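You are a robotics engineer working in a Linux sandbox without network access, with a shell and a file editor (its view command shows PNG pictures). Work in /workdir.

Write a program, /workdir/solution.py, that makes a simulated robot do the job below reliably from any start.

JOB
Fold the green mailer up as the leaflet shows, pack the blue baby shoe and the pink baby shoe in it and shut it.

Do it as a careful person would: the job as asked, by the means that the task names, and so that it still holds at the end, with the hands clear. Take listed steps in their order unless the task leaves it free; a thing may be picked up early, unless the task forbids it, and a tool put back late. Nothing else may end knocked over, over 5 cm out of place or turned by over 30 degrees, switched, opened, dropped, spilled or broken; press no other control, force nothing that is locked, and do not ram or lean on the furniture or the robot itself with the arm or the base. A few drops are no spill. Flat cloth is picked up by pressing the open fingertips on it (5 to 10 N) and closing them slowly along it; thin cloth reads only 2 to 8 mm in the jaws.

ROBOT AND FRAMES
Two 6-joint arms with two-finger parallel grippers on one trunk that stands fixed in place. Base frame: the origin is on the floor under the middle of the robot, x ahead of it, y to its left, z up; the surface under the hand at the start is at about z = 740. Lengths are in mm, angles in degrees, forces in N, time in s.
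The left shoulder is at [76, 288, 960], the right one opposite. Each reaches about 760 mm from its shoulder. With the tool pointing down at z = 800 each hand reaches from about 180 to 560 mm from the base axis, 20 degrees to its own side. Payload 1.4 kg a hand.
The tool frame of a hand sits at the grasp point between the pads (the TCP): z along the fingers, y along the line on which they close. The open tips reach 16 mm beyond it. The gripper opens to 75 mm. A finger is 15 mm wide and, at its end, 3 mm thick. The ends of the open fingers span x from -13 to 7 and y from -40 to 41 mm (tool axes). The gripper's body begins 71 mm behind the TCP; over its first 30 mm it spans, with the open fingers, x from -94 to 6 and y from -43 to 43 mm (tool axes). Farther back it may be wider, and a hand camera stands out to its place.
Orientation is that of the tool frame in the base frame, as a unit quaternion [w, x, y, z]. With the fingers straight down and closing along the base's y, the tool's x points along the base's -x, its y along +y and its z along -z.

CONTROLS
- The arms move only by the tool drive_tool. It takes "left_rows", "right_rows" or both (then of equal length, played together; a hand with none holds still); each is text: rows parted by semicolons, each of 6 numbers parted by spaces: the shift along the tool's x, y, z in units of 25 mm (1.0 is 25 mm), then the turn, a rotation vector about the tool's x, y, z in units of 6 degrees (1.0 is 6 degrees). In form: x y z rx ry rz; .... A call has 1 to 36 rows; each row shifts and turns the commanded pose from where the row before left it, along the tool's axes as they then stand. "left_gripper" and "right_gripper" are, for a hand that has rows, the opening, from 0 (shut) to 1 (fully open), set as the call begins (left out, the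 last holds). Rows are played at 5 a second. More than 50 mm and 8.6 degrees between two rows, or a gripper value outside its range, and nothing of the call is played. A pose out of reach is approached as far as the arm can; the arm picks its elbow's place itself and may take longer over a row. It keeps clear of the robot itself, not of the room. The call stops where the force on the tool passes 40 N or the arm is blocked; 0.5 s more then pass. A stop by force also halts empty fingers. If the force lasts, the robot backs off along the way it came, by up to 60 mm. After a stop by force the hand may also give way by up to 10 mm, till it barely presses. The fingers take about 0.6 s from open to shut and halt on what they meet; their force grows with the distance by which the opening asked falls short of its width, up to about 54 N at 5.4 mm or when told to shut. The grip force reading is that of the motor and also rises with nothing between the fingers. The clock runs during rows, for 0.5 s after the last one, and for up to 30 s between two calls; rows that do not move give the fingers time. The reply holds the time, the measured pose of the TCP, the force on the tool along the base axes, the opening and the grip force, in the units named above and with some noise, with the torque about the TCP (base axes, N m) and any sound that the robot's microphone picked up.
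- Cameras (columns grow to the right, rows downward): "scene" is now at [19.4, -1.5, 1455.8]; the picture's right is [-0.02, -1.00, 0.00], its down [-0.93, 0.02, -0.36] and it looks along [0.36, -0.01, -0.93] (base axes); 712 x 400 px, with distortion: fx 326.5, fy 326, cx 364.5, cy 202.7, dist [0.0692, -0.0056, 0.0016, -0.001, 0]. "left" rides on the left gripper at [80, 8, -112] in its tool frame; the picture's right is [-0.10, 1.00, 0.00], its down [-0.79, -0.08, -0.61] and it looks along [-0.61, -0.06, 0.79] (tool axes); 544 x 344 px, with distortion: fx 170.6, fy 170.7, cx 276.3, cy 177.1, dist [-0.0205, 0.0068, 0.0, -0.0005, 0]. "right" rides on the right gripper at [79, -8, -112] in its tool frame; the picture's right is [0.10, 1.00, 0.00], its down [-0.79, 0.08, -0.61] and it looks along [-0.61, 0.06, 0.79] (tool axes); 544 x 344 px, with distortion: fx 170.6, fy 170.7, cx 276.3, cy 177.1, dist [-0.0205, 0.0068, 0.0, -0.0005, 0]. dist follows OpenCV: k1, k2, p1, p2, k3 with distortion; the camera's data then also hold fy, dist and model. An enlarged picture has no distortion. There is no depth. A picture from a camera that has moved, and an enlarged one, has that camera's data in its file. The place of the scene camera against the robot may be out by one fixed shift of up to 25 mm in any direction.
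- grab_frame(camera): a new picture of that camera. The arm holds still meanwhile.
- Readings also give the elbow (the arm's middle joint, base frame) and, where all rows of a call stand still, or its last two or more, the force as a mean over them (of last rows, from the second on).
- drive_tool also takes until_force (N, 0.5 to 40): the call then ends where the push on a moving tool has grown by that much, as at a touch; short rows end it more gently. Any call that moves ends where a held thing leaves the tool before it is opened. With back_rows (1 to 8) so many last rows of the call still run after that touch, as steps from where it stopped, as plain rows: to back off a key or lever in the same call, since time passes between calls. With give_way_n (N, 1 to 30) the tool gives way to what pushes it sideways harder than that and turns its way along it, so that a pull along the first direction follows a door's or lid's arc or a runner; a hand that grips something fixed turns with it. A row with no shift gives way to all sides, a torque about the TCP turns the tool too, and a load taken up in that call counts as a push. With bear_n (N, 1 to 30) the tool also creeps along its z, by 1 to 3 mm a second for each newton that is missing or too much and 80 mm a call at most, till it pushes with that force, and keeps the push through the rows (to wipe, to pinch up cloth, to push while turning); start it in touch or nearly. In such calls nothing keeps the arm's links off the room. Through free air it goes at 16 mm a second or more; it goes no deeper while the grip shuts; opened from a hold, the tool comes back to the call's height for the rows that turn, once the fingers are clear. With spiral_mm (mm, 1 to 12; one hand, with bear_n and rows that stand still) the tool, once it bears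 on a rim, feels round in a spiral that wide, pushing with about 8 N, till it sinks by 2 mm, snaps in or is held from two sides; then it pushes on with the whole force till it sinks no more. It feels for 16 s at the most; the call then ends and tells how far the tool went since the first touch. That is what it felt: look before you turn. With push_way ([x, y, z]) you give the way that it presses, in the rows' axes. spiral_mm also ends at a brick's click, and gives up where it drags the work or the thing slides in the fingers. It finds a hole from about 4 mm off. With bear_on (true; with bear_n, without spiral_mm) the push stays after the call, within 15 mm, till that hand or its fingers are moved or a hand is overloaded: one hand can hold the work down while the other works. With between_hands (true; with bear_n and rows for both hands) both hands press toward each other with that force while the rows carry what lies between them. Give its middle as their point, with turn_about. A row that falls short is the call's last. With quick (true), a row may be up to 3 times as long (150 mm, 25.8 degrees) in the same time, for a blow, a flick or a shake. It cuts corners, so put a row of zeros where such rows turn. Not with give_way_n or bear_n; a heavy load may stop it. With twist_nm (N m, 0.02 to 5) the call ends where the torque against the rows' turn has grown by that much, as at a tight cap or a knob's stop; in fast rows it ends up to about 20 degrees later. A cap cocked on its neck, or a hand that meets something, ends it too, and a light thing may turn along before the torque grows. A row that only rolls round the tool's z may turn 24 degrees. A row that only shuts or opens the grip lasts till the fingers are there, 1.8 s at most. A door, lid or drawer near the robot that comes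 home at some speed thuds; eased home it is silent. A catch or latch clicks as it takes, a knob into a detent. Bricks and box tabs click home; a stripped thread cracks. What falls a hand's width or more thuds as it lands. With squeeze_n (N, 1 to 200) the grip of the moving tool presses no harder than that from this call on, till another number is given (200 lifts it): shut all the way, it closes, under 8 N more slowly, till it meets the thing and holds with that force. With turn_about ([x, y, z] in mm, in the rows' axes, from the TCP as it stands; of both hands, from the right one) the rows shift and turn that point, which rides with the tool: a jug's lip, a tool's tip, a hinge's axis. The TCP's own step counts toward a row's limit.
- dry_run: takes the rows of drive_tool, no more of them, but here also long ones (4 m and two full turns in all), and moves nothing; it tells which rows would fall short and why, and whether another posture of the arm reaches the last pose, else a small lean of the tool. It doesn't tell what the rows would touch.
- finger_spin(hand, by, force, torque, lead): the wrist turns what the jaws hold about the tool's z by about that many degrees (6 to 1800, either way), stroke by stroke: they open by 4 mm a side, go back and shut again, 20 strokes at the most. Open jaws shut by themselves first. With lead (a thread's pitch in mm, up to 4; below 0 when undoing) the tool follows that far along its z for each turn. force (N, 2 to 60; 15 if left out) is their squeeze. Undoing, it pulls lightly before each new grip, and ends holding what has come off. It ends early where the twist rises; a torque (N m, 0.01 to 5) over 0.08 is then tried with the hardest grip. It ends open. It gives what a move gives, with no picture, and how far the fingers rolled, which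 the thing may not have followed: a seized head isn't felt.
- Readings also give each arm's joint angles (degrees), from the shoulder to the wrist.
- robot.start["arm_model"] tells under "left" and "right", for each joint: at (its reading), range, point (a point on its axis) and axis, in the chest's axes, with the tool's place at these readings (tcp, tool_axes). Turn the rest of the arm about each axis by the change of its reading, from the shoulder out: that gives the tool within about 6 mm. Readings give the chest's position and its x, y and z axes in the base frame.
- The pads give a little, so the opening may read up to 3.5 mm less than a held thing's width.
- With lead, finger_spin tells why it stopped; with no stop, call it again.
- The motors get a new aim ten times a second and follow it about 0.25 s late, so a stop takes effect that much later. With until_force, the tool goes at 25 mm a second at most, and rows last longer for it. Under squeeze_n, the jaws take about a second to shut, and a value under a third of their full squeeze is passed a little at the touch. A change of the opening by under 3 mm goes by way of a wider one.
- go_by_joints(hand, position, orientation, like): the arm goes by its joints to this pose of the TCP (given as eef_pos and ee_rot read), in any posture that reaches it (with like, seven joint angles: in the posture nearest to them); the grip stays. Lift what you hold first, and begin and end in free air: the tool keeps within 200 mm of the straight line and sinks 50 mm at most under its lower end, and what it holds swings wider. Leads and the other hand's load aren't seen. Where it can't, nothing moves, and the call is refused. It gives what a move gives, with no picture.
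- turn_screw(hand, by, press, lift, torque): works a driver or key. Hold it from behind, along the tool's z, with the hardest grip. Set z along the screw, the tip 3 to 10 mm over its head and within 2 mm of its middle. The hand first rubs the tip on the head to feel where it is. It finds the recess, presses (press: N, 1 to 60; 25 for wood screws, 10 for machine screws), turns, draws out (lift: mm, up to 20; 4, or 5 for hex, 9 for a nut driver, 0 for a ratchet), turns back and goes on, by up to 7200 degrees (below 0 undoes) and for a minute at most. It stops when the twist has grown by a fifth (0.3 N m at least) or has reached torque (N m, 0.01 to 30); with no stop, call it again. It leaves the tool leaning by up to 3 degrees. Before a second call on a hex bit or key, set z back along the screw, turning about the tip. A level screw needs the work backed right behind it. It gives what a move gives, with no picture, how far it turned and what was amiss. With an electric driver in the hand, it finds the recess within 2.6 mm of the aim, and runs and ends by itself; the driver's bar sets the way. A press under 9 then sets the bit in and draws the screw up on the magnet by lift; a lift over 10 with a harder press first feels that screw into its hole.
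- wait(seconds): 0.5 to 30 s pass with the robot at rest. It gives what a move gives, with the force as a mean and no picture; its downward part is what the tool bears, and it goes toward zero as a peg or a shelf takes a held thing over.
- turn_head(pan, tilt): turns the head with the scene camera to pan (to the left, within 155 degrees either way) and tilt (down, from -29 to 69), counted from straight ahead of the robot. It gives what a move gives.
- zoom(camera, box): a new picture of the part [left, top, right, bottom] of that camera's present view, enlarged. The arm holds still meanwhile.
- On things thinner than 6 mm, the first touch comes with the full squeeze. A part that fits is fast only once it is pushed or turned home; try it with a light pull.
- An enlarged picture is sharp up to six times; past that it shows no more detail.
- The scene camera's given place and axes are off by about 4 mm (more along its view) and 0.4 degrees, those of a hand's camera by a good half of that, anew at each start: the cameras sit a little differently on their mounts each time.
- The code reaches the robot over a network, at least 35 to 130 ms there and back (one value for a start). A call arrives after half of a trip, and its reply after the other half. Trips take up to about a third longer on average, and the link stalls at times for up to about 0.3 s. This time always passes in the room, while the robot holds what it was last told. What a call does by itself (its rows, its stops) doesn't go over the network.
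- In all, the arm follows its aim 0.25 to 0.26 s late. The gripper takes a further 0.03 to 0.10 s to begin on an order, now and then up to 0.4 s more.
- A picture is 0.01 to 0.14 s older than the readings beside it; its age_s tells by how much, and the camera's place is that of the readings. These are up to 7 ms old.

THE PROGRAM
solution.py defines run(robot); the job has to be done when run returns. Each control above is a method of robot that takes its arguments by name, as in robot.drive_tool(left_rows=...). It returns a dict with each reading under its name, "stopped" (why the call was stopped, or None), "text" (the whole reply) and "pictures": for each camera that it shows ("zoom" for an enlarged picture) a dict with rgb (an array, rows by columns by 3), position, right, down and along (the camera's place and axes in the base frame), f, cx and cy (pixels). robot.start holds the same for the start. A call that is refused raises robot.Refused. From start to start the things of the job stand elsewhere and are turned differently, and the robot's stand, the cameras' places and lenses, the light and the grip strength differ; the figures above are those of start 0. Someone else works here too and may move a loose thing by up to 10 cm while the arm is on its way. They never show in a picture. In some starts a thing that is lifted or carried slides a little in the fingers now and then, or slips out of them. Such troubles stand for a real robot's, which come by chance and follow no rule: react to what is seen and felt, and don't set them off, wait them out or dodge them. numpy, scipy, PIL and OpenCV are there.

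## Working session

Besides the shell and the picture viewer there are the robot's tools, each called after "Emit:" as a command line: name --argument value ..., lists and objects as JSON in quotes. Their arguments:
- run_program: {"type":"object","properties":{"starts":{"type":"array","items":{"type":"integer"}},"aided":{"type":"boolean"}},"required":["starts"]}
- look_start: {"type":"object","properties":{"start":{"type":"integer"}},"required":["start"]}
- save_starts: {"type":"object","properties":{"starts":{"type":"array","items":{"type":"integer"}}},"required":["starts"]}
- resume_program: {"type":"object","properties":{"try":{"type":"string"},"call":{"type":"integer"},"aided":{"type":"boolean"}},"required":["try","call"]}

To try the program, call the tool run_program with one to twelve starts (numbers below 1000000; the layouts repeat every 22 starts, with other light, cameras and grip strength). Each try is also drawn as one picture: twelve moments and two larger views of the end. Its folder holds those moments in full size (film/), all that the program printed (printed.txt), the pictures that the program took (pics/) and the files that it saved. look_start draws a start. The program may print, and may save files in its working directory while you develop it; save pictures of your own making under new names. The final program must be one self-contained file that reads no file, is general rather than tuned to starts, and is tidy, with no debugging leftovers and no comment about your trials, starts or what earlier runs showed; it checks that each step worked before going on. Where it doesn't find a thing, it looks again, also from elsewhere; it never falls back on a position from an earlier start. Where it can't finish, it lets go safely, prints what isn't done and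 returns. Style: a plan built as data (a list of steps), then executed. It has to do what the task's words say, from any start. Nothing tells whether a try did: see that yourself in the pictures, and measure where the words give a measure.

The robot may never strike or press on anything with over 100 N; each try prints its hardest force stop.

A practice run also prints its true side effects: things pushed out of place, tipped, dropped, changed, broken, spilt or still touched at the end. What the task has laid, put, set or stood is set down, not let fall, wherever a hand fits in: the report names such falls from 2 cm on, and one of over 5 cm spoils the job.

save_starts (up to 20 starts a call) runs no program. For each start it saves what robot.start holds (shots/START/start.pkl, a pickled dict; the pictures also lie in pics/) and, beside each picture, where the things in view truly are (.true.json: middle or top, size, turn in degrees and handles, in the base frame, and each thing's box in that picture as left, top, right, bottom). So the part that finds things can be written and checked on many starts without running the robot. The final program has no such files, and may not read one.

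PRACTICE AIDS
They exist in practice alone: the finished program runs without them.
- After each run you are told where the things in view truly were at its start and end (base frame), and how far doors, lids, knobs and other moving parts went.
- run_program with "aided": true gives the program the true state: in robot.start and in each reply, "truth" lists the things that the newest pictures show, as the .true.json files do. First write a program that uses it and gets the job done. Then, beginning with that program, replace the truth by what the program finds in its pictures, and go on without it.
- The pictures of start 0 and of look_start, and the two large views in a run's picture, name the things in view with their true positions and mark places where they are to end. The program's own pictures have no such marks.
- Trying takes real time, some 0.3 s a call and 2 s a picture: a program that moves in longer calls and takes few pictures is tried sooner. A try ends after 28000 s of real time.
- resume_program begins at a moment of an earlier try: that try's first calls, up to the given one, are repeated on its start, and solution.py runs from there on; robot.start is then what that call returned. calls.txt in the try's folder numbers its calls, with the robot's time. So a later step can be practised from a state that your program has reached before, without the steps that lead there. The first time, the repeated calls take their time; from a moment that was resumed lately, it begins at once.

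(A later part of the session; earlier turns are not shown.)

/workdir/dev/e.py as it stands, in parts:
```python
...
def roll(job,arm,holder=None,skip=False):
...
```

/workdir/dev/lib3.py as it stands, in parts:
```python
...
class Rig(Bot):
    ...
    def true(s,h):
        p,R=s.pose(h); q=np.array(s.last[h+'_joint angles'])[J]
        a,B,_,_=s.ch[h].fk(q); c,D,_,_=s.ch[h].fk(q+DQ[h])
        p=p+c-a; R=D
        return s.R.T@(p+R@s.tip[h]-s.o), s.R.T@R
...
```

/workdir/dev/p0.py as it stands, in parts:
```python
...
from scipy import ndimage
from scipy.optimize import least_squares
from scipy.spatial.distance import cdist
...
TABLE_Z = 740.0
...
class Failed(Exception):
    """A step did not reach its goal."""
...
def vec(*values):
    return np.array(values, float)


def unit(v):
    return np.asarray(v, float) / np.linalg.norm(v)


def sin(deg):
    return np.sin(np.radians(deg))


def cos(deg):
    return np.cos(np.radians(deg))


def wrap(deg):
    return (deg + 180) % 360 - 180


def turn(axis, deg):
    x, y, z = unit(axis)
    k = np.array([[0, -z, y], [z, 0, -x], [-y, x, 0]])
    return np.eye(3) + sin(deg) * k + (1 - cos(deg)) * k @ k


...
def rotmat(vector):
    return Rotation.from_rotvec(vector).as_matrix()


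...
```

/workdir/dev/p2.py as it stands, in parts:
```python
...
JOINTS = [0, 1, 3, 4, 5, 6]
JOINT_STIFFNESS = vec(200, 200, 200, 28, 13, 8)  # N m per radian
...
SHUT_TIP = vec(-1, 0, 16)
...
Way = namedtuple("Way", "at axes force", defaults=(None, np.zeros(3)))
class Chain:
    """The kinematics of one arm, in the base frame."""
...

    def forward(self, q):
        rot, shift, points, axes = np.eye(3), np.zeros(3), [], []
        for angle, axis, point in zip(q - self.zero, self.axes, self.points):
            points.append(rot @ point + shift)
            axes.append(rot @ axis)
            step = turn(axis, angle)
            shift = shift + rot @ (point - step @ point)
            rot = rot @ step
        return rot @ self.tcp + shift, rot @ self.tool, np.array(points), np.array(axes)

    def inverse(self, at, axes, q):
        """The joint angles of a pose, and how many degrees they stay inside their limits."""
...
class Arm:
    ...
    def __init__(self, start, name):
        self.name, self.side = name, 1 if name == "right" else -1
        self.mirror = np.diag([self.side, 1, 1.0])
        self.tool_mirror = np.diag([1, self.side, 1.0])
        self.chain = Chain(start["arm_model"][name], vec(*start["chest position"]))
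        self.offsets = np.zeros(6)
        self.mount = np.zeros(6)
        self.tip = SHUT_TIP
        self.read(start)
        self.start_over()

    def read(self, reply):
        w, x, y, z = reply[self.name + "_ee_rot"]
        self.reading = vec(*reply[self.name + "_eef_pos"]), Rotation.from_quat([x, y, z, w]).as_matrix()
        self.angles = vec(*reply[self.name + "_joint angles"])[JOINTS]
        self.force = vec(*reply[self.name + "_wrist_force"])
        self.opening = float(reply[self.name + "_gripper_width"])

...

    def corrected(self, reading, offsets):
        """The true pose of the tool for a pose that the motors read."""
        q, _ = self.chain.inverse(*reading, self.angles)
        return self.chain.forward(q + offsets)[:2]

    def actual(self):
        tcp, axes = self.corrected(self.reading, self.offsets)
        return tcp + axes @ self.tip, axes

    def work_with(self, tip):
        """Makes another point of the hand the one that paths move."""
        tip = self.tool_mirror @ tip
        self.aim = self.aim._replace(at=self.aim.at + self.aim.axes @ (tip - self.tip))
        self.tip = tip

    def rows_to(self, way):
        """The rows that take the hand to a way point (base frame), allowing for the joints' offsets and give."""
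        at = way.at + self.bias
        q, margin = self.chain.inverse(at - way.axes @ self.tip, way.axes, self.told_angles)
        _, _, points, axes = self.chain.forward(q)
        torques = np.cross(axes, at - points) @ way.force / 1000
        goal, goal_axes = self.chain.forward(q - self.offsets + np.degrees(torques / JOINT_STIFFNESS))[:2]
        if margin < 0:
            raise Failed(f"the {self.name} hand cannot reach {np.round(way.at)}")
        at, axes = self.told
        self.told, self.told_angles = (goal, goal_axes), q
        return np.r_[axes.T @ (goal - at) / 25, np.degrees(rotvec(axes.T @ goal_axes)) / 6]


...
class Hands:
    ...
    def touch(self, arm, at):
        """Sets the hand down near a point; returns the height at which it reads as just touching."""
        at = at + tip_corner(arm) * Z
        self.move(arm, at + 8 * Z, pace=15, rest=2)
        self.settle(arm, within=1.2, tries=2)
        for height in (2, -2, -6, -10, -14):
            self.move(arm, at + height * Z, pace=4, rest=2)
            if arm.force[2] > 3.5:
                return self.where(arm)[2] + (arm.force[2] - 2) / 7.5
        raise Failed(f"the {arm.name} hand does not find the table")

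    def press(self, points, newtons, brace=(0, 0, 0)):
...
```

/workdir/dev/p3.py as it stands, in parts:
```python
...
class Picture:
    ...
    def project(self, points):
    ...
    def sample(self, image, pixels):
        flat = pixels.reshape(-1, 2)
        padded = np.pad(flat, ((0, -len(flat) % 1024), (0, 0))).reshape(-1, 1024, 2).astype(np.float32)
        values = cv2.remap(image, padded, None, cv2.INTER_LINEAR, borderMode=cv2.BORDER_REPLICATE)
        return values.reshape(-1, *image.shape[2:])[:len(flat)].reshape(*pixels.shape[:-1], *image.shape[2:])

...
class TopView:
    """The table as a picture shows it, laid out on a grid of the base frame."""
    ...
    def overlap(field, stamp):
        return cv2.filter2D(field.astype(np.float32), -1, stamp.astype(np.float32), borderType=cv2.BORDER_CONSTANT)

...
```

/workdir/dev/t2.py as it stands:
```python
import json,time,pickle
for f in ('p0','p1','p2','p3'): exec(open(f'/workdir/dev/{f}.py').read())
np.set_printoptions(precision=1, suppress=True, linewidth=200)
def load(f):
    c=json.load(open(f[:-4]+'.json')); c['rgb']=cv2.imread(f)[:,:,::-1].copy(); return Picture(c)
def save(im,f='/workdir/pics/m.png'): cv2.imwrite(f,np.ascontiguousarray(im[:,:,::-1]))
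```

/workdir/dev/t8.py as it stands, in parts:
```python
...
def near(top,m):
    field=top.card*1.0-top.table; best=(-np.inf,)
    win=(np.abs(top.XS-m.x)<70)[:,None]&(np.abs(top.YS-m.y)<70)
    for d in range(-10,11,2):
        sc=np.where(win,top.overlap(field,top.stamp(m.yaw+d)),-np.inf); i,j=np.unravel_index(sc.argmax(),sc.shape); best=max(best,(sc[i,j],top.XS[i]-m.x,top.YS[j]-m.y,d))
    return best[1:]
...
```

```bash
cd /workdir/dev; python3 - <<'E'
exec(open('t2.py').read())
ims=[]
for n in (1,4,14,17):
    D=pickle.load(open(f'/workdir/runs/061_start{n}/cal.pkl','rb')); ims.append(D['scene']['rgb'])
save(np.vstack([np.hstack(ims[:2]),np.hstack(ims[2:])]))
E
```

```text
(no output)
```

View /workdir/pics/m.png

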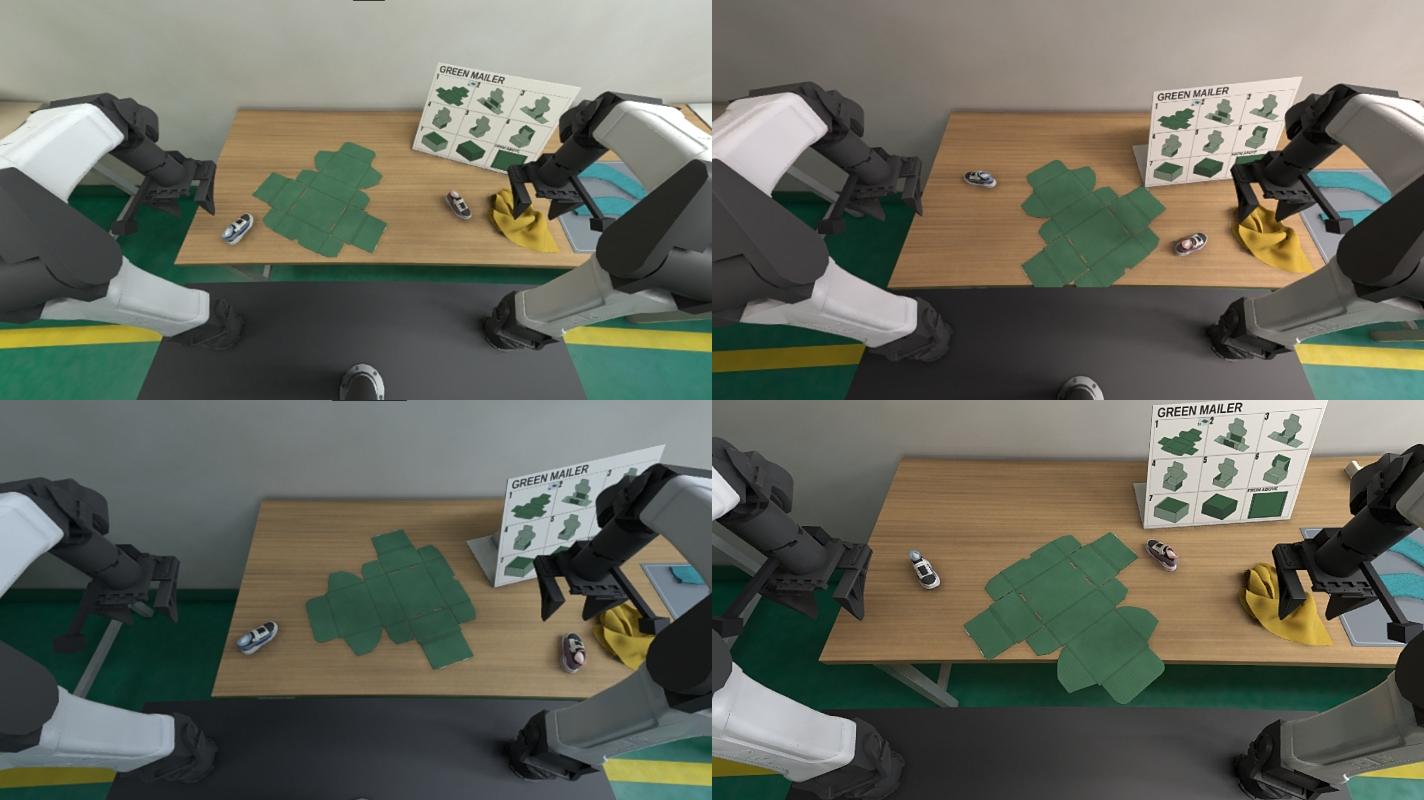

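```bash
cd /workdir/dev; python3 - <<'E'
exec(open('t2.py').read())
row=[];row2=[]
for n in range(20):
    for cam in ('left','right'):
        for t in json.load(open(f'/workdir/shots/{n}/pics/000_{cam}.true.json'))['things']:
            if 'shoe' in t['name'] and 'box' in t:
                l,tp,r,b=t['box']
                if max(r-l,b-tp)>62 and l>5 and tp>5 and r<538:
                    p=load(f'/workdir/shots/{n}/pics/000_{cam}.png'); im=p.rgb.astype(np.uint8)
                    m=((p.tint[...,1]<-0.17)&(p.tint[...,0]<0.45)).astype(np.uint8)*255
                    f=lambda im: cv2.resize(cv2.getRectSubPix(np.ascontiguousarray(im),(110,110),((l+r)/2,(tp+b)/2)),(220,220),interpolation=cv2.INTER_CUBIC)
                    row.append(f(im)); row2.append(f(np.dstack([m]*3))); print(n,cam,{k:v for k,v in t.items() if k!='box'})
save(np.vstack([np.hstack(row[:7]),np.hstack(row2[:7])]))
E
```

```text
0 left {'name': 'blue baby shoe', 'centre': [279.0, 275.0, 768.0], 'size': [111.0, 46.0, 55.0], 'yaw': -154.0, 'tilt': 0, 'foot_top_z': [740.0, 795.0]}
2 right {'name': 'pink baby shoe', 'centre': [348.0, -257.0, 768.0], 'size': [111.0, 46.0, 55.0], 'yaw': -145.0, 'tilt': 0, 'foot_top_z': [740.0, 795.0]}
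3 left {'name': 'pink baby shoe', 'centre': [348.0, -352.0, 768.0], 'size': [111.0, 46.0, 55.0], 'yaw': -164.0, 'tilt': 0, 'foot_top_z': [740.0, 795.0]}
5 left {'name': 'blue baby shoe', 'centre': [322.0, 467.0, 768.0], 'size': [111.0, 46.0, 55.0], 'yaw': -162.0, 'tilt': 0, 'foot_top_z': [740.0, 795.0]}
7 left {'name': 'blue baby shoe', 'centre': [365.0, 456.0, 768.0], 'size': [111.0, 46.0, 55.0], 'yaw': 163.0, 'tilt': 0, 'foot_top_z': [740.0, 795.0]}
9 left {'name': 'pink baby shoe', 'centre': [372.0, -291.0, 768.0], 'size': [111.0, 46.0, 55.0], 'yaw': 63.0, 'tilt': 0, 'foot_top_z': [740.0, 795.0]}
10 right {'name': 'pink baby shoe', 'centre': [318.0, -359.0, 768.0], 'size': [111.0, 46.0, 55.0], 'yaw': -20.0, 'tilt': 0, 'foot_top_z': [740.0, 795.0]}
11 right {'name': 'pink baby shoe', 'centre': [400.0, -449.0, 768.0], 'size': [111.0, 46.0, 55.0], 'yaw': 103.0, 'tilt': 0, 'foot_top_z': [740.0, 795.0]}
12 right {'name': 'blue baby shoe', 'centre': [400.0, 349.0, 768.0], 'size': [111.0, 46.0, 55.0], 'yaw': -22.0, 'tilt': 0, 'foot_top_z': [740.0, 795.0]}
14 left {'name': 'blue baby shoe', 'centre': [343.0, 278.0, 768.0], 'size': [111.0, 46.0, 55.0], 'yaw': -44.0, 'tilt': 0, 'foot_top_z': [740.0, 795.0]}
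16 left {'name': 'pink baby shoe', 'centre': [367.0, -373.0, 768.0], 'size': [111.0, 46.0, 55.0], 'yaw': -1.0, 'tilt': 0, 'foot_top_z': [740.0, 795.0]}
16 right {'name': 'pink baby shoe', 'centre': [367.0, -373.0, 768.0], 'size': [111.0, 46.0, 55.0], 'yaw': -1.0, 'tilt': 0, 'foot_top_z': [740.0, 795.0]}
18 left {'name': 'blue baby shoe', 'centre': [363.0, 413.0, 768.0], 'size': [111.0, 46.0, 55.0], 'yaw': 168.0, 'tilt': 0, 'foot_top_z': [740.0, 795.0]}
18 right {'name': 'pink baby shoe', 'centre': [419.0, -274.0, 768.0], 'size': [111.0, 46.0, 55.0], 'yaw': -178.0, 'tilt': 0, 'foot_top_z': [740.0, 795.0]}
```

View /workdir/pics/m.png

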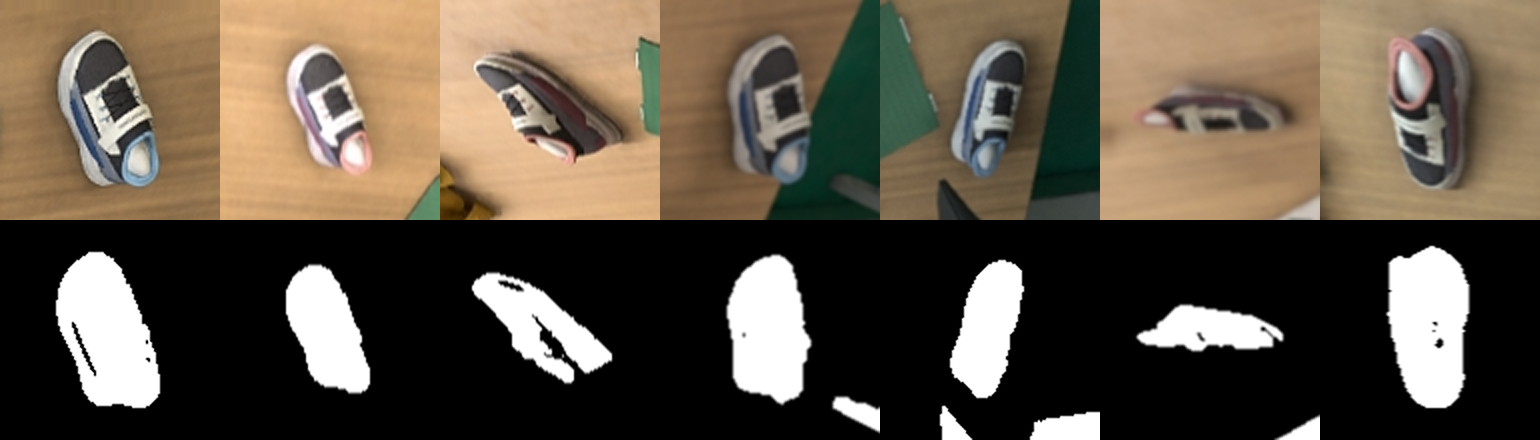

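```bash
cd /workdir/dev; cp p2.py p2_old.py; python3 - <<'E'
s=open('p2.py').read()
s=s.replace('''    def forward(self, q):
''','''    def amended(self, errors):
        """The chain with these errors: six joint offsets, the foot's shift and tilt, and the two long links' lengths."""
        chain, tilt = copy(self), rotmat(np.radians([*errors[9:11], 0]))
        points = np.vstack([self.points, self.tcp])
        for joint, more in zip((2, 3), errors[11:13]):
            points[joint:] += more * unit(self.points[joint] - self.points[joint - 1])
        points = (points - points[0]) @ tilt.T + points[0] + errors[6:9]
        chain.zero, chain.points, chain.tcp = self.zero - errors[:6], points[:6], points[6]
        chain.axes, chain.tool = self.axes @ tilt.T, tilt @ self.tool
        return chain

    def forward(self, q):
''')
s=s.replace('''        self.chain = Chain(start["arm_model"][name], vec(*start["chest position"]))
        self.offsets = np.zeros(6)
        self.mount = np.zeros(6)
        self.tip = SHUT_TIP
''','''        self.chain = self.true_chain = Chain(start["arm_model"][name], vec(*start["chest position"]))
        self.errors = np.zeros(19)  # those of the chain, then the shift and turn of the camera on its mount
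        self.tip = SHUT_TIP
''')
s=s.replace('''        self.angles = vec(*reply[self.name + "_joint angles"])[JOINTS]
''','''        self.angles = self.chain.inverse(*self.reading, vec(*reply[self.name + "_joint angles"])[JOINTS])[0]
''')
a=s.index('    def corrected('); b=s.index('    def work_with')
s=s[:a]+'''    def actual(self):
        tcp, axes = self.true_chain.forward(self.angles)[:2]
        return tcp + axes @ self.tip, axes

    def allow_for(self, errors):
        self.errors, self.true_chain = errors, self.chain.amended(errors)
        tcp, axes = self.true_chain.forward(self.told_angles)[:2]
        self.aim = Way(tcp + axes @ self.tip, axes)

'''+s[b:]
s=s.replace('''        q, margin = self.chain.inverse(at - way.axes @ self.tip, way.axes, self.told_angles)
        _, _, points, axes = self.chain.forward(q)
        torques = np.cross(axes, at - points) @ way.force / 1000
        goal, goal_axes = self.chain.forward(q - self.offsets + np.degrees(torques / JOINT_STIFFNESS))[:2]
''','''        q, margin = self.true_chain.inverse(at - way.axes @ self.tip, way.axes, self.told_angles)
        _, _, points, axes = self.true_chain.forward(q)
        torques = np.cross(axes, at - points) @ way.force / 1000
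        goal, goal_axes = self.chain.forward(q + np.degrees(torques / JOINT_STIFFNESS))[:2]
''')
s=s.replace('''        """The rows that take the hand to a way point (base frame), allowing for the joints' offsets and give."""''','''        """The row that takes the hand to a way point (base frame), allowing for the arm's errors and its give."""''').replace('rows_to','row_to')
s=s.replace('''        raise Failed(f"the {arm.name} hand does not find the table")
''','''        return -4
''').replace('''        """Sets the hand down near a point; returns the height at which it reads as just touching."""''','''        """Sets the hand down near a point; returns the height at which it just touches, or less beyond the table."""''')
open('p2.py','w').write(s)
E
cat > p4.py <<'E'


# ---------------------------------------------------------------- shoes

Shoe = namedtuple("Shoe", "colour at heading")


def shoe_ring(middle, length, width, height):
    around = np.arange(0, 360, 20)
    return np.column_stack([middle + length * cos(around), width * np.cbrt(sin(around)) * np.abs(sin(around)) ** 0.4,
                            np.full(len(around), height)])


# Points on a shoe, the toe toward +x: the sole's foot and rim, the collar, the instep and the toe cap.
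SHOE_HULL = np.vstack([shoe_ring(*ring) for ring in (
    (0, 54, 22, 3), (0, 55, 22, 14), (-33, 20, 14, 52), (0, 15, 14, 47), (32, 16, 14, 28))])


def is_shoe(tint):
    return (tint[..., 1] < -0.17) & (tint[..., 0] < 0.45)


def shoe_outline(picture, x, y, heading):
    """Evenly spaced pixels round a shoe's silhouette, and the step of a mm outward at each."""
    at = vec(x, y, TABLE_Z)
    hull = cv2.convexHull(picture.project(SHOE_HULL @ turn(Z, heading).T + at).astype(np.float32))[:, 0]
    hull = np.vstack([hull, hull[:1]])
    run = np.r_[0, np.cumsum(np.linalg.norm(np.diff(hull, axis=0), axis=1))]
    pixels = np.column_stack([np.interp(np.arange(64) / 64 * run[-1], run, column) for column in hull.T])
    out = (np.roll(pixels, -1, 0) - np.roll(pixels, 1, 0))[:, ::-1] * [1, -1]
    scale = picture.focal[0] / max((at - picture.eye) @ picture.axes[:, 2], 100)
    return pixels, out * scale / (np.linalg.norm(out, axis=1)[:, None] + 1e-9)


def fit_shoe(picture, near):
    """The shoe whose silhouette fits the picture best near a point, if any fits."""
    field = cv2.GaussianBlur(is_shoe(picture.tint).astype(np.float32), (0, 0), 1)
    gaps = vec(-14, -7, -2.5, 2.5, 7, 14)

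    def misfit(pose):
        pixels, out = shoe_outline(picture, *pose)
        return (picture.sample(field, pixels[:, None] + out[:, None] * gaps[:, None]) * np.sign(gaps)).mean() * 2

    starts = sorted(([near[0] + dx, near[1] + dy, heading] for dx in (-16, 0, 16) for dy in (-16, 0, 16)
                     for heading in range(0, 360, 20)), key=misfit)
    starts = starts[:3] + [[x, y, heading + 180] for x, y, heading in starts[:2]]
    best = min((minimize(misfit, start, method="Nelder-Mead", options=dict(
        initial_simplex=start + np.eye(4, 3) * 8, xatol=0.3, fatol=1e-3)) for start in starts), key=lambda found: found.fun)
    inside = cv2.fillConvexPoly(np.zeros(field.shape, np.uint8), shoe_outline(picture, *best.x)[0].astype(np.int32), 1) > 0
    if best.fun > -0.5 or not inside.any():
        return None
    redness = picture.logs[inside][:, 0] - picture.logs[inside][:, 2] - picture.wood @ (-1, 1)
    reddest, usual, bluest = np.percentile(redness[is_shoe(picture.tint[inside])], (92, 50, 8))
    return Shoe("pink" if reddest - usual > usual - bluest else "blue", vec(*best.x[:2], TABLE_Z), best.x[2]), best.fun, (reddest, usual, bluest)


def shoe_spots(picture):
    """Places where the picture shows a patch of a shoe's size and colour amid the table, the likeliest first."""
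    top = TopView(picture)
    radius = np.hypot(*np.mgrid[-24:25, -24:25]) * top.CELL
    disc, ring = radius < 26, (radius > 72) & (radius < 96)
    patch = is_shoe(top.tint) & top.seen
    scores = top.overlap(patch, disc / disc.sum()) * top.overlap(top.table | top.card, ring / ring.sum())
    scores = ndimage.gaussian_filter(scores, 3)
    peaks = (scores == ndimage.maximum_filter(scores, 21)) & (scores > 0.4)
    spots = top.POINTS[peaks][np.argsort(-scores[peaks])]
    return spots + (picture.eye - spots) * [1, 1, 0] * 25 / (picture.eye[2] - TABLE_Z)
E
sed -i 's/from scipy.optimize import least_squares/from scipy.optimize import least_squares, minimize/' p0.py
sed -i "s/for f in ('p0','p1','p2','p3')/for f in ('p0','p1','p2','p3','p4')/" t2.py
cat > t15.py <<'E'
exec(open('/workdir/dev/t2.py').read())
np.set_printoptions(precision=2)
for n in range(20):
  L={}
  for cam in ('scene','left','right'):
        for t in json.load(open(f'/workdir/shots/{n}/pics/000_{cam}.true.json'))['things']: L[t['name']]=t
  for cam in ('scene','left','right')[:1 if n>5 else 3]:
    p=load(f'/workdir/shots/{n}/pics/000_{cam}.png'); t=time.time(); out=[]
    for s in shoe_spots(p):
        r=fit_shoe(p,s)
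        if r is None: out.append('no(%.0f,%.0f)'%tuple(s[:2])); continue
        sh=r[0]; T=min([v for k,v in L.items() if 'shoe' in k],key=lambda v:np.linalg.norm(vec(*v['centre'])-sh.at))
        out.append('%s/%s d%s %.0f q%.2f %s'%(sh.colour[0],T['name'][0],(sh.at-T['centre'])[:2].round(),wrap(sh.heading-T['yaw']),r[1],np.array(r[2])))
    print(n,cam[0],' | '.join(out),'%.1fs'%(time.time()-t))
E
python3 t15.py
```

```text
0 s p/p d[0. 0.] 0 q-0.85 [-0.18 -0.39 -0.53] | b/b d[ 2. -8.] 1 q-0.86 [-0.38 -0.53 -0.72] | no(514,189) | no(553,-413) | no(591,-293) | p/p d[277. 298.] 46 q-0.51 [-0.37 -0.4  -0.41] | no(611,62) | no(603,-591) | no(723,-205) | no(518,-540) | no(711,-676) 3.5s
0 l no(506,199) | b/b d[ -6. -26.] 3 q-0.83 [-0.41 -0.54 -0.84] | b/p d[217.  -6.] -3 q-0.55 [-0.38 -0.4  -0.42] | no(506,-74) | no(709,88) | b/p d[217.  -6.] -3 q-0.55 [-0.38 -0.4  -0.42] | no(609,-340) | p/p d[ 24. -54.] 12 q-0.52 [-0.15 -0.31 -0.47] 2.6s
0 r p/p d[ -7. -13.] 5 q-0.76 [-0.25 -0.46 -0.58] | b/p d[164. -70.] 48 q-0.58 [-0.36 -0.39 -0.48] | b/p d[164. -70.] 48 q-0.58 [-0.36 -0.39 -0.48] | no(491,-429) | no(495,-736) | no(716,-651) 2.2s
1 s p/p d[-7.  9.] 2 q-0.70 [-0.23 -0.38 -0.49] | b/b d[-0. -7.] -0 q-0.63 [-0.36 -0.54 -0.74] | p/p d[260.  83.] 33 q-0.58 [-0.37 -0.45 -0.5 ] | no(611,-439) | no(657,-320) | no(561,329) | no(464,441) | no(792,460) | no(804,-246) | no(565,-571) | no(190,333) | no(457,306) 4.5s
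1 l b/b d[6. 4.] -3 q-0.86 [-0.36 -0.51 -0.81] | p/p d[-39.  51.] 21 q-0.55 [-0.18 -0.33 -0.45] | no(486,113) | no(500,386) | p/p d[139. -88.] 85 q-0.50 [-0.39 -0.42 -0.44] | no(718,276) | no(596,-278) | no(633,-201) | no(718,-215) | p/p d[140. -90.] 85 q-0.50 [-0.39 -0.42 -0.44] | no(685,-356) 4.1s
1 r p/p d[-1. -3.] 4 q-0.81 [-0.25 -0.45 -0.55] | no(628,-441) | no(551,-301) | no(728,-91) 1.7s
2 s b/p d[-20.   5.] 3 q-0.68 [-0.16 -0.32 -0.52] | p/b d[-27.  -9.] 0 q-0.76 [-0.32 -0.55 -0.76] | p/p d[376. 115.] 52 q-0.54 [-0.37 -0.47 -0.48] | no(711,-362) | no(715,-235) | no(669,-578) | no(815,-520) | no(568,-547) | no(715,-485) 3.3s
2 l no(418,461) | no(799,-171) | no(625,213) | no(824,-422) 1.3s
2 r p/p d[ 14. -22.] 1 q-0.83 [-0.29 -0.49 -0.57] | p/p d[208. -32.] 167 q-0.53 [-0.33 -0.48 -0.51] | p/p d[ 252. -331.] 104 q-0.53 [-0.36 -0.43 -0.45] | no(728,-89) | no(773,-387) 1.8s
3 s p/p d[-2. 10.] 6 q-0.65 [-0.21 -0.39 -0.51] | b/b d[ 0. -1.] 1 q-0.75 [-0.34 -0.43 -0.59] | no(511,-324) | no(619,-178) | no(592,77) | no(797,70) | no(488,66) | no(515,193) | p/p d[172. 191.] 162 q-0.50 [-0.45 -0.49 -0.52] 3.4s
3 l p/p d[-7. -5.] 11 q-0.61 [-0.06 -0.33 -0.47] | b/b d[-14. -12.] -0 q-0.76 [-0.33 -0.43 -0.64] | no(532,222) | no(668,-427) | no(668,-542) | no(701,104) | no(779,-623) | p/p d[197. 233.] 117 q-0.53 [-0.41 -0.45 -0.48] 3.4s
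3 r p/p d[-5.  2.] 3 q-0.71 [-0.14 -0.35 -0.48] | p/b d[-9.  2.] -167 q-0.63 [-0.35 -0.43 -0.47] | p/b d[  66. -256.] 128 q-0.51 [-0.36 -0.43 -0.49] | no(780,-167) | p/p d[210.  17.] 121 q-0.52 [-0.4  -0.45 -0.47] | no(731,277) | no(675,-552) 2.8s
4 s p/p d[-6. -5.] 1 q-0.81 [-0.23 -0.38 -0.5 ] | p/b d[-102.  -93.] -57 q-0.51 [-0.37 -0.54 -0.57] | no(634,-159) | no(433,-298) | no(534,328) | no(627,142) | b/b d[  -9. -222.] -70 q-0.57 [-0.51 -0.53 -0.59] | no(545,-495) | no(542,-379) | no(700,262) 3.9s
4 l no(515,255) | no(492,-255) | no(481,-400) | no(790,147) | no(518,-50) | p/p d[-52.  21.] -4 q-0.73 [-0.13 -0.3  -0.47] | no(474,-501) | no(567,504) 2.5s
4 r p/b d[47. 48.] 4 q-0.74 [-0.36 -0.54 -0.72] | p/p d[-6. 20.] 1 q-0.86 [-0.18 -0.36 -0.5 ] | p/b d[ -41. -319.] -56 q-0.51 [-0.47 -0.53 -0.56] | no(534,-484) | no(799,-148) | no(508,521) | no(534,-364) | no(754,315) | p/p d[260. 100.] -120 q-0.57 [-0.36 -0.44 -0.46] | no(639,-655) | no(508,-641) 3.3s
5 s b/p d[ 4. 15.] 2 q-0.79 [-0.19 -0.32 -0.46] | no(430,-135) | no(596,301) | no(496,410) | no(484,-11) | b/b d[1. 2.] 0 q-0.78 [-0.37 -0.48 -0.71] | no(708,39) | no(318,-96) | no(399,421) | no(488,278) 3.8s
5 l no(499,74) | p/b d[ 189. -127.] -175 q-0.54 [-0.38 -0.44 -0.47] | no(539,-347) | b/b d[ -3. -17.] -0 q-0.81 [-0.39 -0.46 -0.77] | no(561,-203) | no(757,225) | p/p d[ -7. -37.] 4 q-0.55 [-0.09 -0.27 -0.4 ] | no(702,-329) | no(631,-425) 3.4s
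5 r p/p d[ 2. 24.] 1 q-0.75 [-0.15 -0.31 -0.45] | no(443,95) | b/p d[ 179. -114.] -31 q-0.51 [-0.42 -0.43 -0.45] | no(698,-64) | no(472,-200) | no(650,339) | no(602,-599) | b/p d[ 180. -117.] -29 q-0.51 [-0.42 -0.43 -0.45] | no(491,-507) 2.9s
6 s p/p d[-1. 12.] 2 q-0.75 [-0.23 -0.36 -0.45] | b/b d[-8.  0.] 5 q-0.62 [-0.36 -0.53 -0.8 ] | p/p d[359. 179.] -170 q-0.57 [-0.39 -0.46 -0.53] | no(688,-416) | no(537,-594) | no(692,-289) | no(634,236) | no(688,-540) | no(792,-579) | no(568,367) | no(707,363) | no(518,221) 3.8s
7 s p/p d[1. 3.] 1 q-0.71 [-0.19 -0.35 -0.49] | b/b d[  9. -10.] 2 q-0.80 [-0.35 -0.51 -0.78] | p/p d[135. -30.] 101 q-0.50 [-0.41 -0.48 -0.54] | no(727,-231) | no(604,410) | no(569,-528) | no(665,-393) | no(700,-509) | no(835,-644) | no(507,395) 3.2s
8 s b/b d[5. 5.] 4 q-0.82 [-0.34 -0.5  -0.75] | p/p d[10. 13.] 4 q-0.82 [-0.2  -0.33 -0.45] | p/p d[125. 151.] -57 q-0.57 [-0.41 -0.47 -0.52] | no(568,-421) | no(642,-155) | no(553,-290) | no(754,-197) 2.8s
9 s p/p d[-9. -8.] 1 q-0.78 [-0.21 -0.37 -0.47] | p/p d[131.  84.] -136 q-0.55 [-0.41 -0.48 -0.54] | no(646,291) | b/b d[-17. -13.] -0 q-0.81 [-0.38 -0.49 -0.66] | no(534,-304) | no(596,-142) | no(553,-559) | no(576,-432) | p/b d[ 225. -185.] 149 q-0.53 [-0.48 -0.54 -0.58] | p/p d[  79. -252.] -83 q-0.54 [-0.35 -0.46 -0.54] | no(711,-204) 4.2s
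10 s b/p d[12.  5.] 2 q-0.79 [-0.22 -0.34 -0.47] | b/b d[ 7. -4.] 2 q-0.81 [-0.36 -0.47 -0.61] | p/b d[ -13. -116.] 159 q-0.51 [-0.4  -0.56 -0.61] | no(692,-170) | no(530,-348) | no(453,228) | no(464,-359) | b/b d[ 102. -247.] 151 q-0.61 [-0.54 -0.56 -0.6 ] | b/b d[ 101. -247.] 151 q-0.61 [-0.54 -0.56 -0.6 ] | no(785,73) | no(785,-181) | no(615,-525) 4.6s
11 s p/b d[8. 2.] 3 q-0.80 [-0.35 -0.48 -0.61] | p/p d[7. 7.] -0 q-0.66 [-0.27 -0.44 -0.51] | no(798,-247) | no(551,-425) | b/b d[-174. -109.] -7 q-0.52 [-0.49 -0.54 -0.6 ] 1.8s
12 s b/b d[ 1. -4.] -1 q-0.81 [-0.33 -0.48 -0.76] | no(461,-355) | p/p d[-66.  35.] -173 q-0.55 [-0.25 -0.48 -0.54] | p/b d[ 60. -88.] 25 q-0.55 [-0.35 -0.52 -0.55] | no(546,278) | no(650,120) | p/b d[ 152. -237.] 19 q-0.58 [-0.44 -0.51 -0.55] | no(607,-204) | no(758,-231) 2.8s
13 s b/p d[-18.   5.] 1 q-0.72 [-0.2  -0.31 -0.45] | p/p d[113.  91.] -90 q-0.58 [-0.39 -0.47 -0.52] | no(650,-378) | no(419,421) | no(604,275) | no(631,-637) | no(650,-255) | no(751,-127) | no(755,-533) | no(527,437) | no(836,367) | no(871,-166) | no(654,-502) | no(504,263) | no(681,410) 5.1s
14 s b/b d[-3.  1.] -1 q-0.84 [-0.37 -0.52 -0.8 ] | b/p d[-2.  9.] 0 q-0.77 [-0.21 -0.34 -0.47] | no(534,-402) | no(411,119) | no(642,-371) | p/b d[ -34. -208.] 41 q-0.51 [-0.35 -0.57 -0.61] | b/b d[  93. -316.] 40 q-0.54 [-0.51 -0.55 -0.6 ] | no(561,-537) | no(700,-85) | no(592,-661) | b/b d[  93. -316.] 40 q-0.54 [-0.51 -0.55 -0.6 ] | no(758,-483) | no(160,-592) 4.0s
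15 s b/b d[-12. -13.] 2 q-0.79 [-0.36 -0.53 -0.8 ] | p/p d[-18.   0.] 3 q-0.71 [-0.22 -0.37 -0.5 ] | p/p d[269. 179.] 40 q-0.53 [-0.4  -0.48 -0.53] | no(541,-503) | no(529,-333) | no(510,-734) | no(452,-537) 1.8s
16 s p/p d[ 1. -0.] 0 q-0.71 [-0.19 -0.31 -0.42] | b/b d[-2. -3.] 2 q-0.80 [-0.36 -0.47 -0.61] | no(526,254) | no(549,-205) | no(657,115) | no(414,227) | no(584,-460) | p/b d[ 214. -179.] 145 q-0.60 [-0.48 -0.52 -0.57] | no(549,-337) | no(653,-182) | no(449,-333) 3.9s
17 s p/p d[ 1. 12.] -1 q-0.75 [-0.17 -0.35 -0.45] | p/b d[7. 6.] 2 q-0.83 [-0.36 -0.52 -0.65] | p/p d[125.   1.] -118 q-0.55 [-0.41 -0.49 -0.55] | no(720,-467) | no(716,-336) | no(820,-208) | no(638,-641) | no(839,-629) 3.0s
18 s b/b d[  5. -17.] 3 q-0.80 [-0.35 -0.51 -0.76] | p/p d[ 6. -2.] 3 q-0.73 [-0.22 -0.38 -0.48] | p/p d[317.  40.] 70 q-0.56 [-0.35 -0.44 -0.49] | no(678,-445) | no(709,-321) | no(651,375) | no(542,348) | no(828,-228) 3.4s
19 s b/b d[-7. 13.] -1 q-0.78 [-0.34 -0.51 -0.75] | p/p d[-3.  9.] 7 q-0.56 [-0.33 -0.46 -0.53] | no(581,-85) | no(797,-92) | no(384,-174) 2.1s
```

```bash
cd /workdir/dev; python3 - <<'E'
s=open('p4.py').read()
a=s.index('def fit_shoe')
s=s[:a]+'''def fit_shoe(picture, near):
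    """The shoe whose silhouette fits the picture best near a point, if any fits."""
    field = cv2.GaussianBlur(is_shoe(picture.tint).astype(np.float32), (0, 0), 1)
    gaps = vec(-14, -7, -2.5, 2.5, 7, 14)

    def misfit(pose):
        pixels, out = shoe_outline(picture, *pose)
        return 2 * (picture.sample(field, pixels[:, None] + out[:, None] * gaps[:, None]) * np.sign(gaps)).mean()

    def refine(start):
        return minimize(misfit, start, method="Nelder-Mead",
                        options=dict(initial_simplex=start + 8 * np.eye(4, 3), xatol=0.3, fatol=1e-3))

    starts = sorted((vec(near[0] + dx, near[1] + dy, heading) for dx in (-16, 0, 16) for dy in (-16, 0, 16)
                     for heading in range(0, 360, 20)), key=misfit)[:2]
    best = min((refine(start + flip * Z) for start in starts for flip in (0, 180)), key=lambda found: found.fun)
    inside = cv2.fillConvexPoly(np.zeros_like(field), shoe_outline(picture, *best.x)[0].astype(np.int32), 1) * field
    if best.fun > -0.55 or inside.max() < 0.9:
        return None
    bluest, reddest = np.percentile(redness(picture.tint[inside > 0.5]), (5, 95))
    if reddest - bluest < 0.22:
        return None
    return Shoe("pink" if reddest + bluest > -0.88 else "blue", vec(*best.x[:2], TABLE_Z), best.x[2])


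def shoe_spots(picture):
    """The places where the picture shows a motley patch of a shoe's size amid the table, the likeliest first."""
    top = TopView(picture)
    radius = np.hypot(*np.mgrid[-24:25, -24:25]) * top.CELL
    disc, ring = radius < 26, (radius > 72) & (radius < 96)
    patch = is_shoe(top.tint) & top.seen
    share, mean, square = (top.overlap(patch * redness(top.tint) ** power, disc / disc.sum()) + 1e-3 for power in range(3))
    motley = np.clip((square / share - (mean / share) ** 2) / 0.08 ** 2, 0, 1)
    scores = ndimage.gaussian_filter(share * motley * top.overlap(top.table | top.card, ring / ring.sum()), 3)
    peaks = (scores == ndimage.maximum_filter(scores, 21)) & (scores > 0.15)
    spots = top.POINTS[peaks][np.argsort(-scores[peaks])[:4]]
    return spots + (picture.eye - spots) * [1, 1, 0] * 25 / (picture.eye[2] - TABLE_Z)
'''
s=s.replace('''def shoe_outline''','''def redness(tint):
    return tint[..., 1] - tint[..., 0]


def shoe_outline''')
open('p4.py','w').write(s)
E
cat > t15.py <<'E'
exec(open('/workdir/dev/t2.py').read())
np.set_printoptions(precision=2)
for n in range(20):
  L={}
  for cam in ('scene','left','right'):
        for t in json.load(open(f'/workdir/shots/{n}/pics/000_{cam}.true.json'))['things']: L[t['name']]=t
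  O=[]
  for cam in ('scene','left','right'):
    p=load(f'/workdir/shots/{n}/pics/000_{cam}.png'); t=time.time(); out=[]
    for s in shoe_spots(p):
        sh=fit_shoe(p,s)
        if sh is None: out.append('-'); continue
        T=min([v for k,v in L.items() if 'shoe' in k],key=lambda v:np.linalg.norm(vec(*v['centre'])-sh.at))
        out.append('%s%s%.0f,%.0f'%(sh.colour[0],T['name'][0],np.linalg.norm((sh.at-T['centre'])[:2]),wrap(sh.heading-T['yaw'])))
    O.append(' '.join(out))
  print(n,' | '.join(O))
E
python3 t15.py
```

```text
0 pp0,0 bb8,1 - - | bb26,3 - - - | pp15,5 - - -
1 pp11,2 bb7,-0 - - | bb7,-3 - - - | pp3,4 - - -
2 pp21,3 bb29,0 - - | - - - - | pp27,2 - - -
3 pp10,6 bb1,1 - - | pp8,11 bb18,0 - - | pp6,3 - - -
4 pp8,1 - - - | - - pp56,-4 - | bb67,4 pp21,1 - -
5 pp16,2 bb2,0 - - | bb17,-0 pp38,4 - - | pp24,1 - - -
6 bb8,5 pp12,2 - - | bb25,6 - - - | pp7,1 - - bp170,-174
7 pp3,1 bb13,2 - - | - bb10,5 - - | - - - -
8 bb7,4 pp17,4 - - | - - - - | pp7,-1 - - -
9 pp12,1 bb22,-0 - - | pp54,9 bb25,4 pp54,9 - | pp19,1 - - -
10 pp13,2 bb8,2 - - | pp21,-6 bb10,-1 - - | pp8,-2 bb25,3 - -
11 bb8,3 pp10,-0 - - | bb10,2 - - - | pp3,3 - - -
12 bb4,-1 pp75,-173 pb106,25 - | bb29,1 pp58,1 - - | bb29,-2 pp7,2 - -
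13 pp19,1 - - - | pp45,-1 bb4,5 - - | - - - -
14 bb3,-1 pp9,0 - - | bb23,-9 pp71,7 - - | pp21,0 - - -
15 bb18,2 pp18,3 - - | - - - - | bb22,4 pp10,0 - -
16 pp1,0 bb3,2 - - | pp28,-4 bb19,-1 - - | pp15,0 bb46,5 - -
17 pp12,-1 bb10,2 - - | - bb16,-2 - - | - - - -
18 bb17,3 pp6,3 - - | bb3,0 - pp19,6 - | pp10,-0 - - -
19 bb14,-1 pp10,7 - - | - - - - | bb29,0 pp24,2 - -
```

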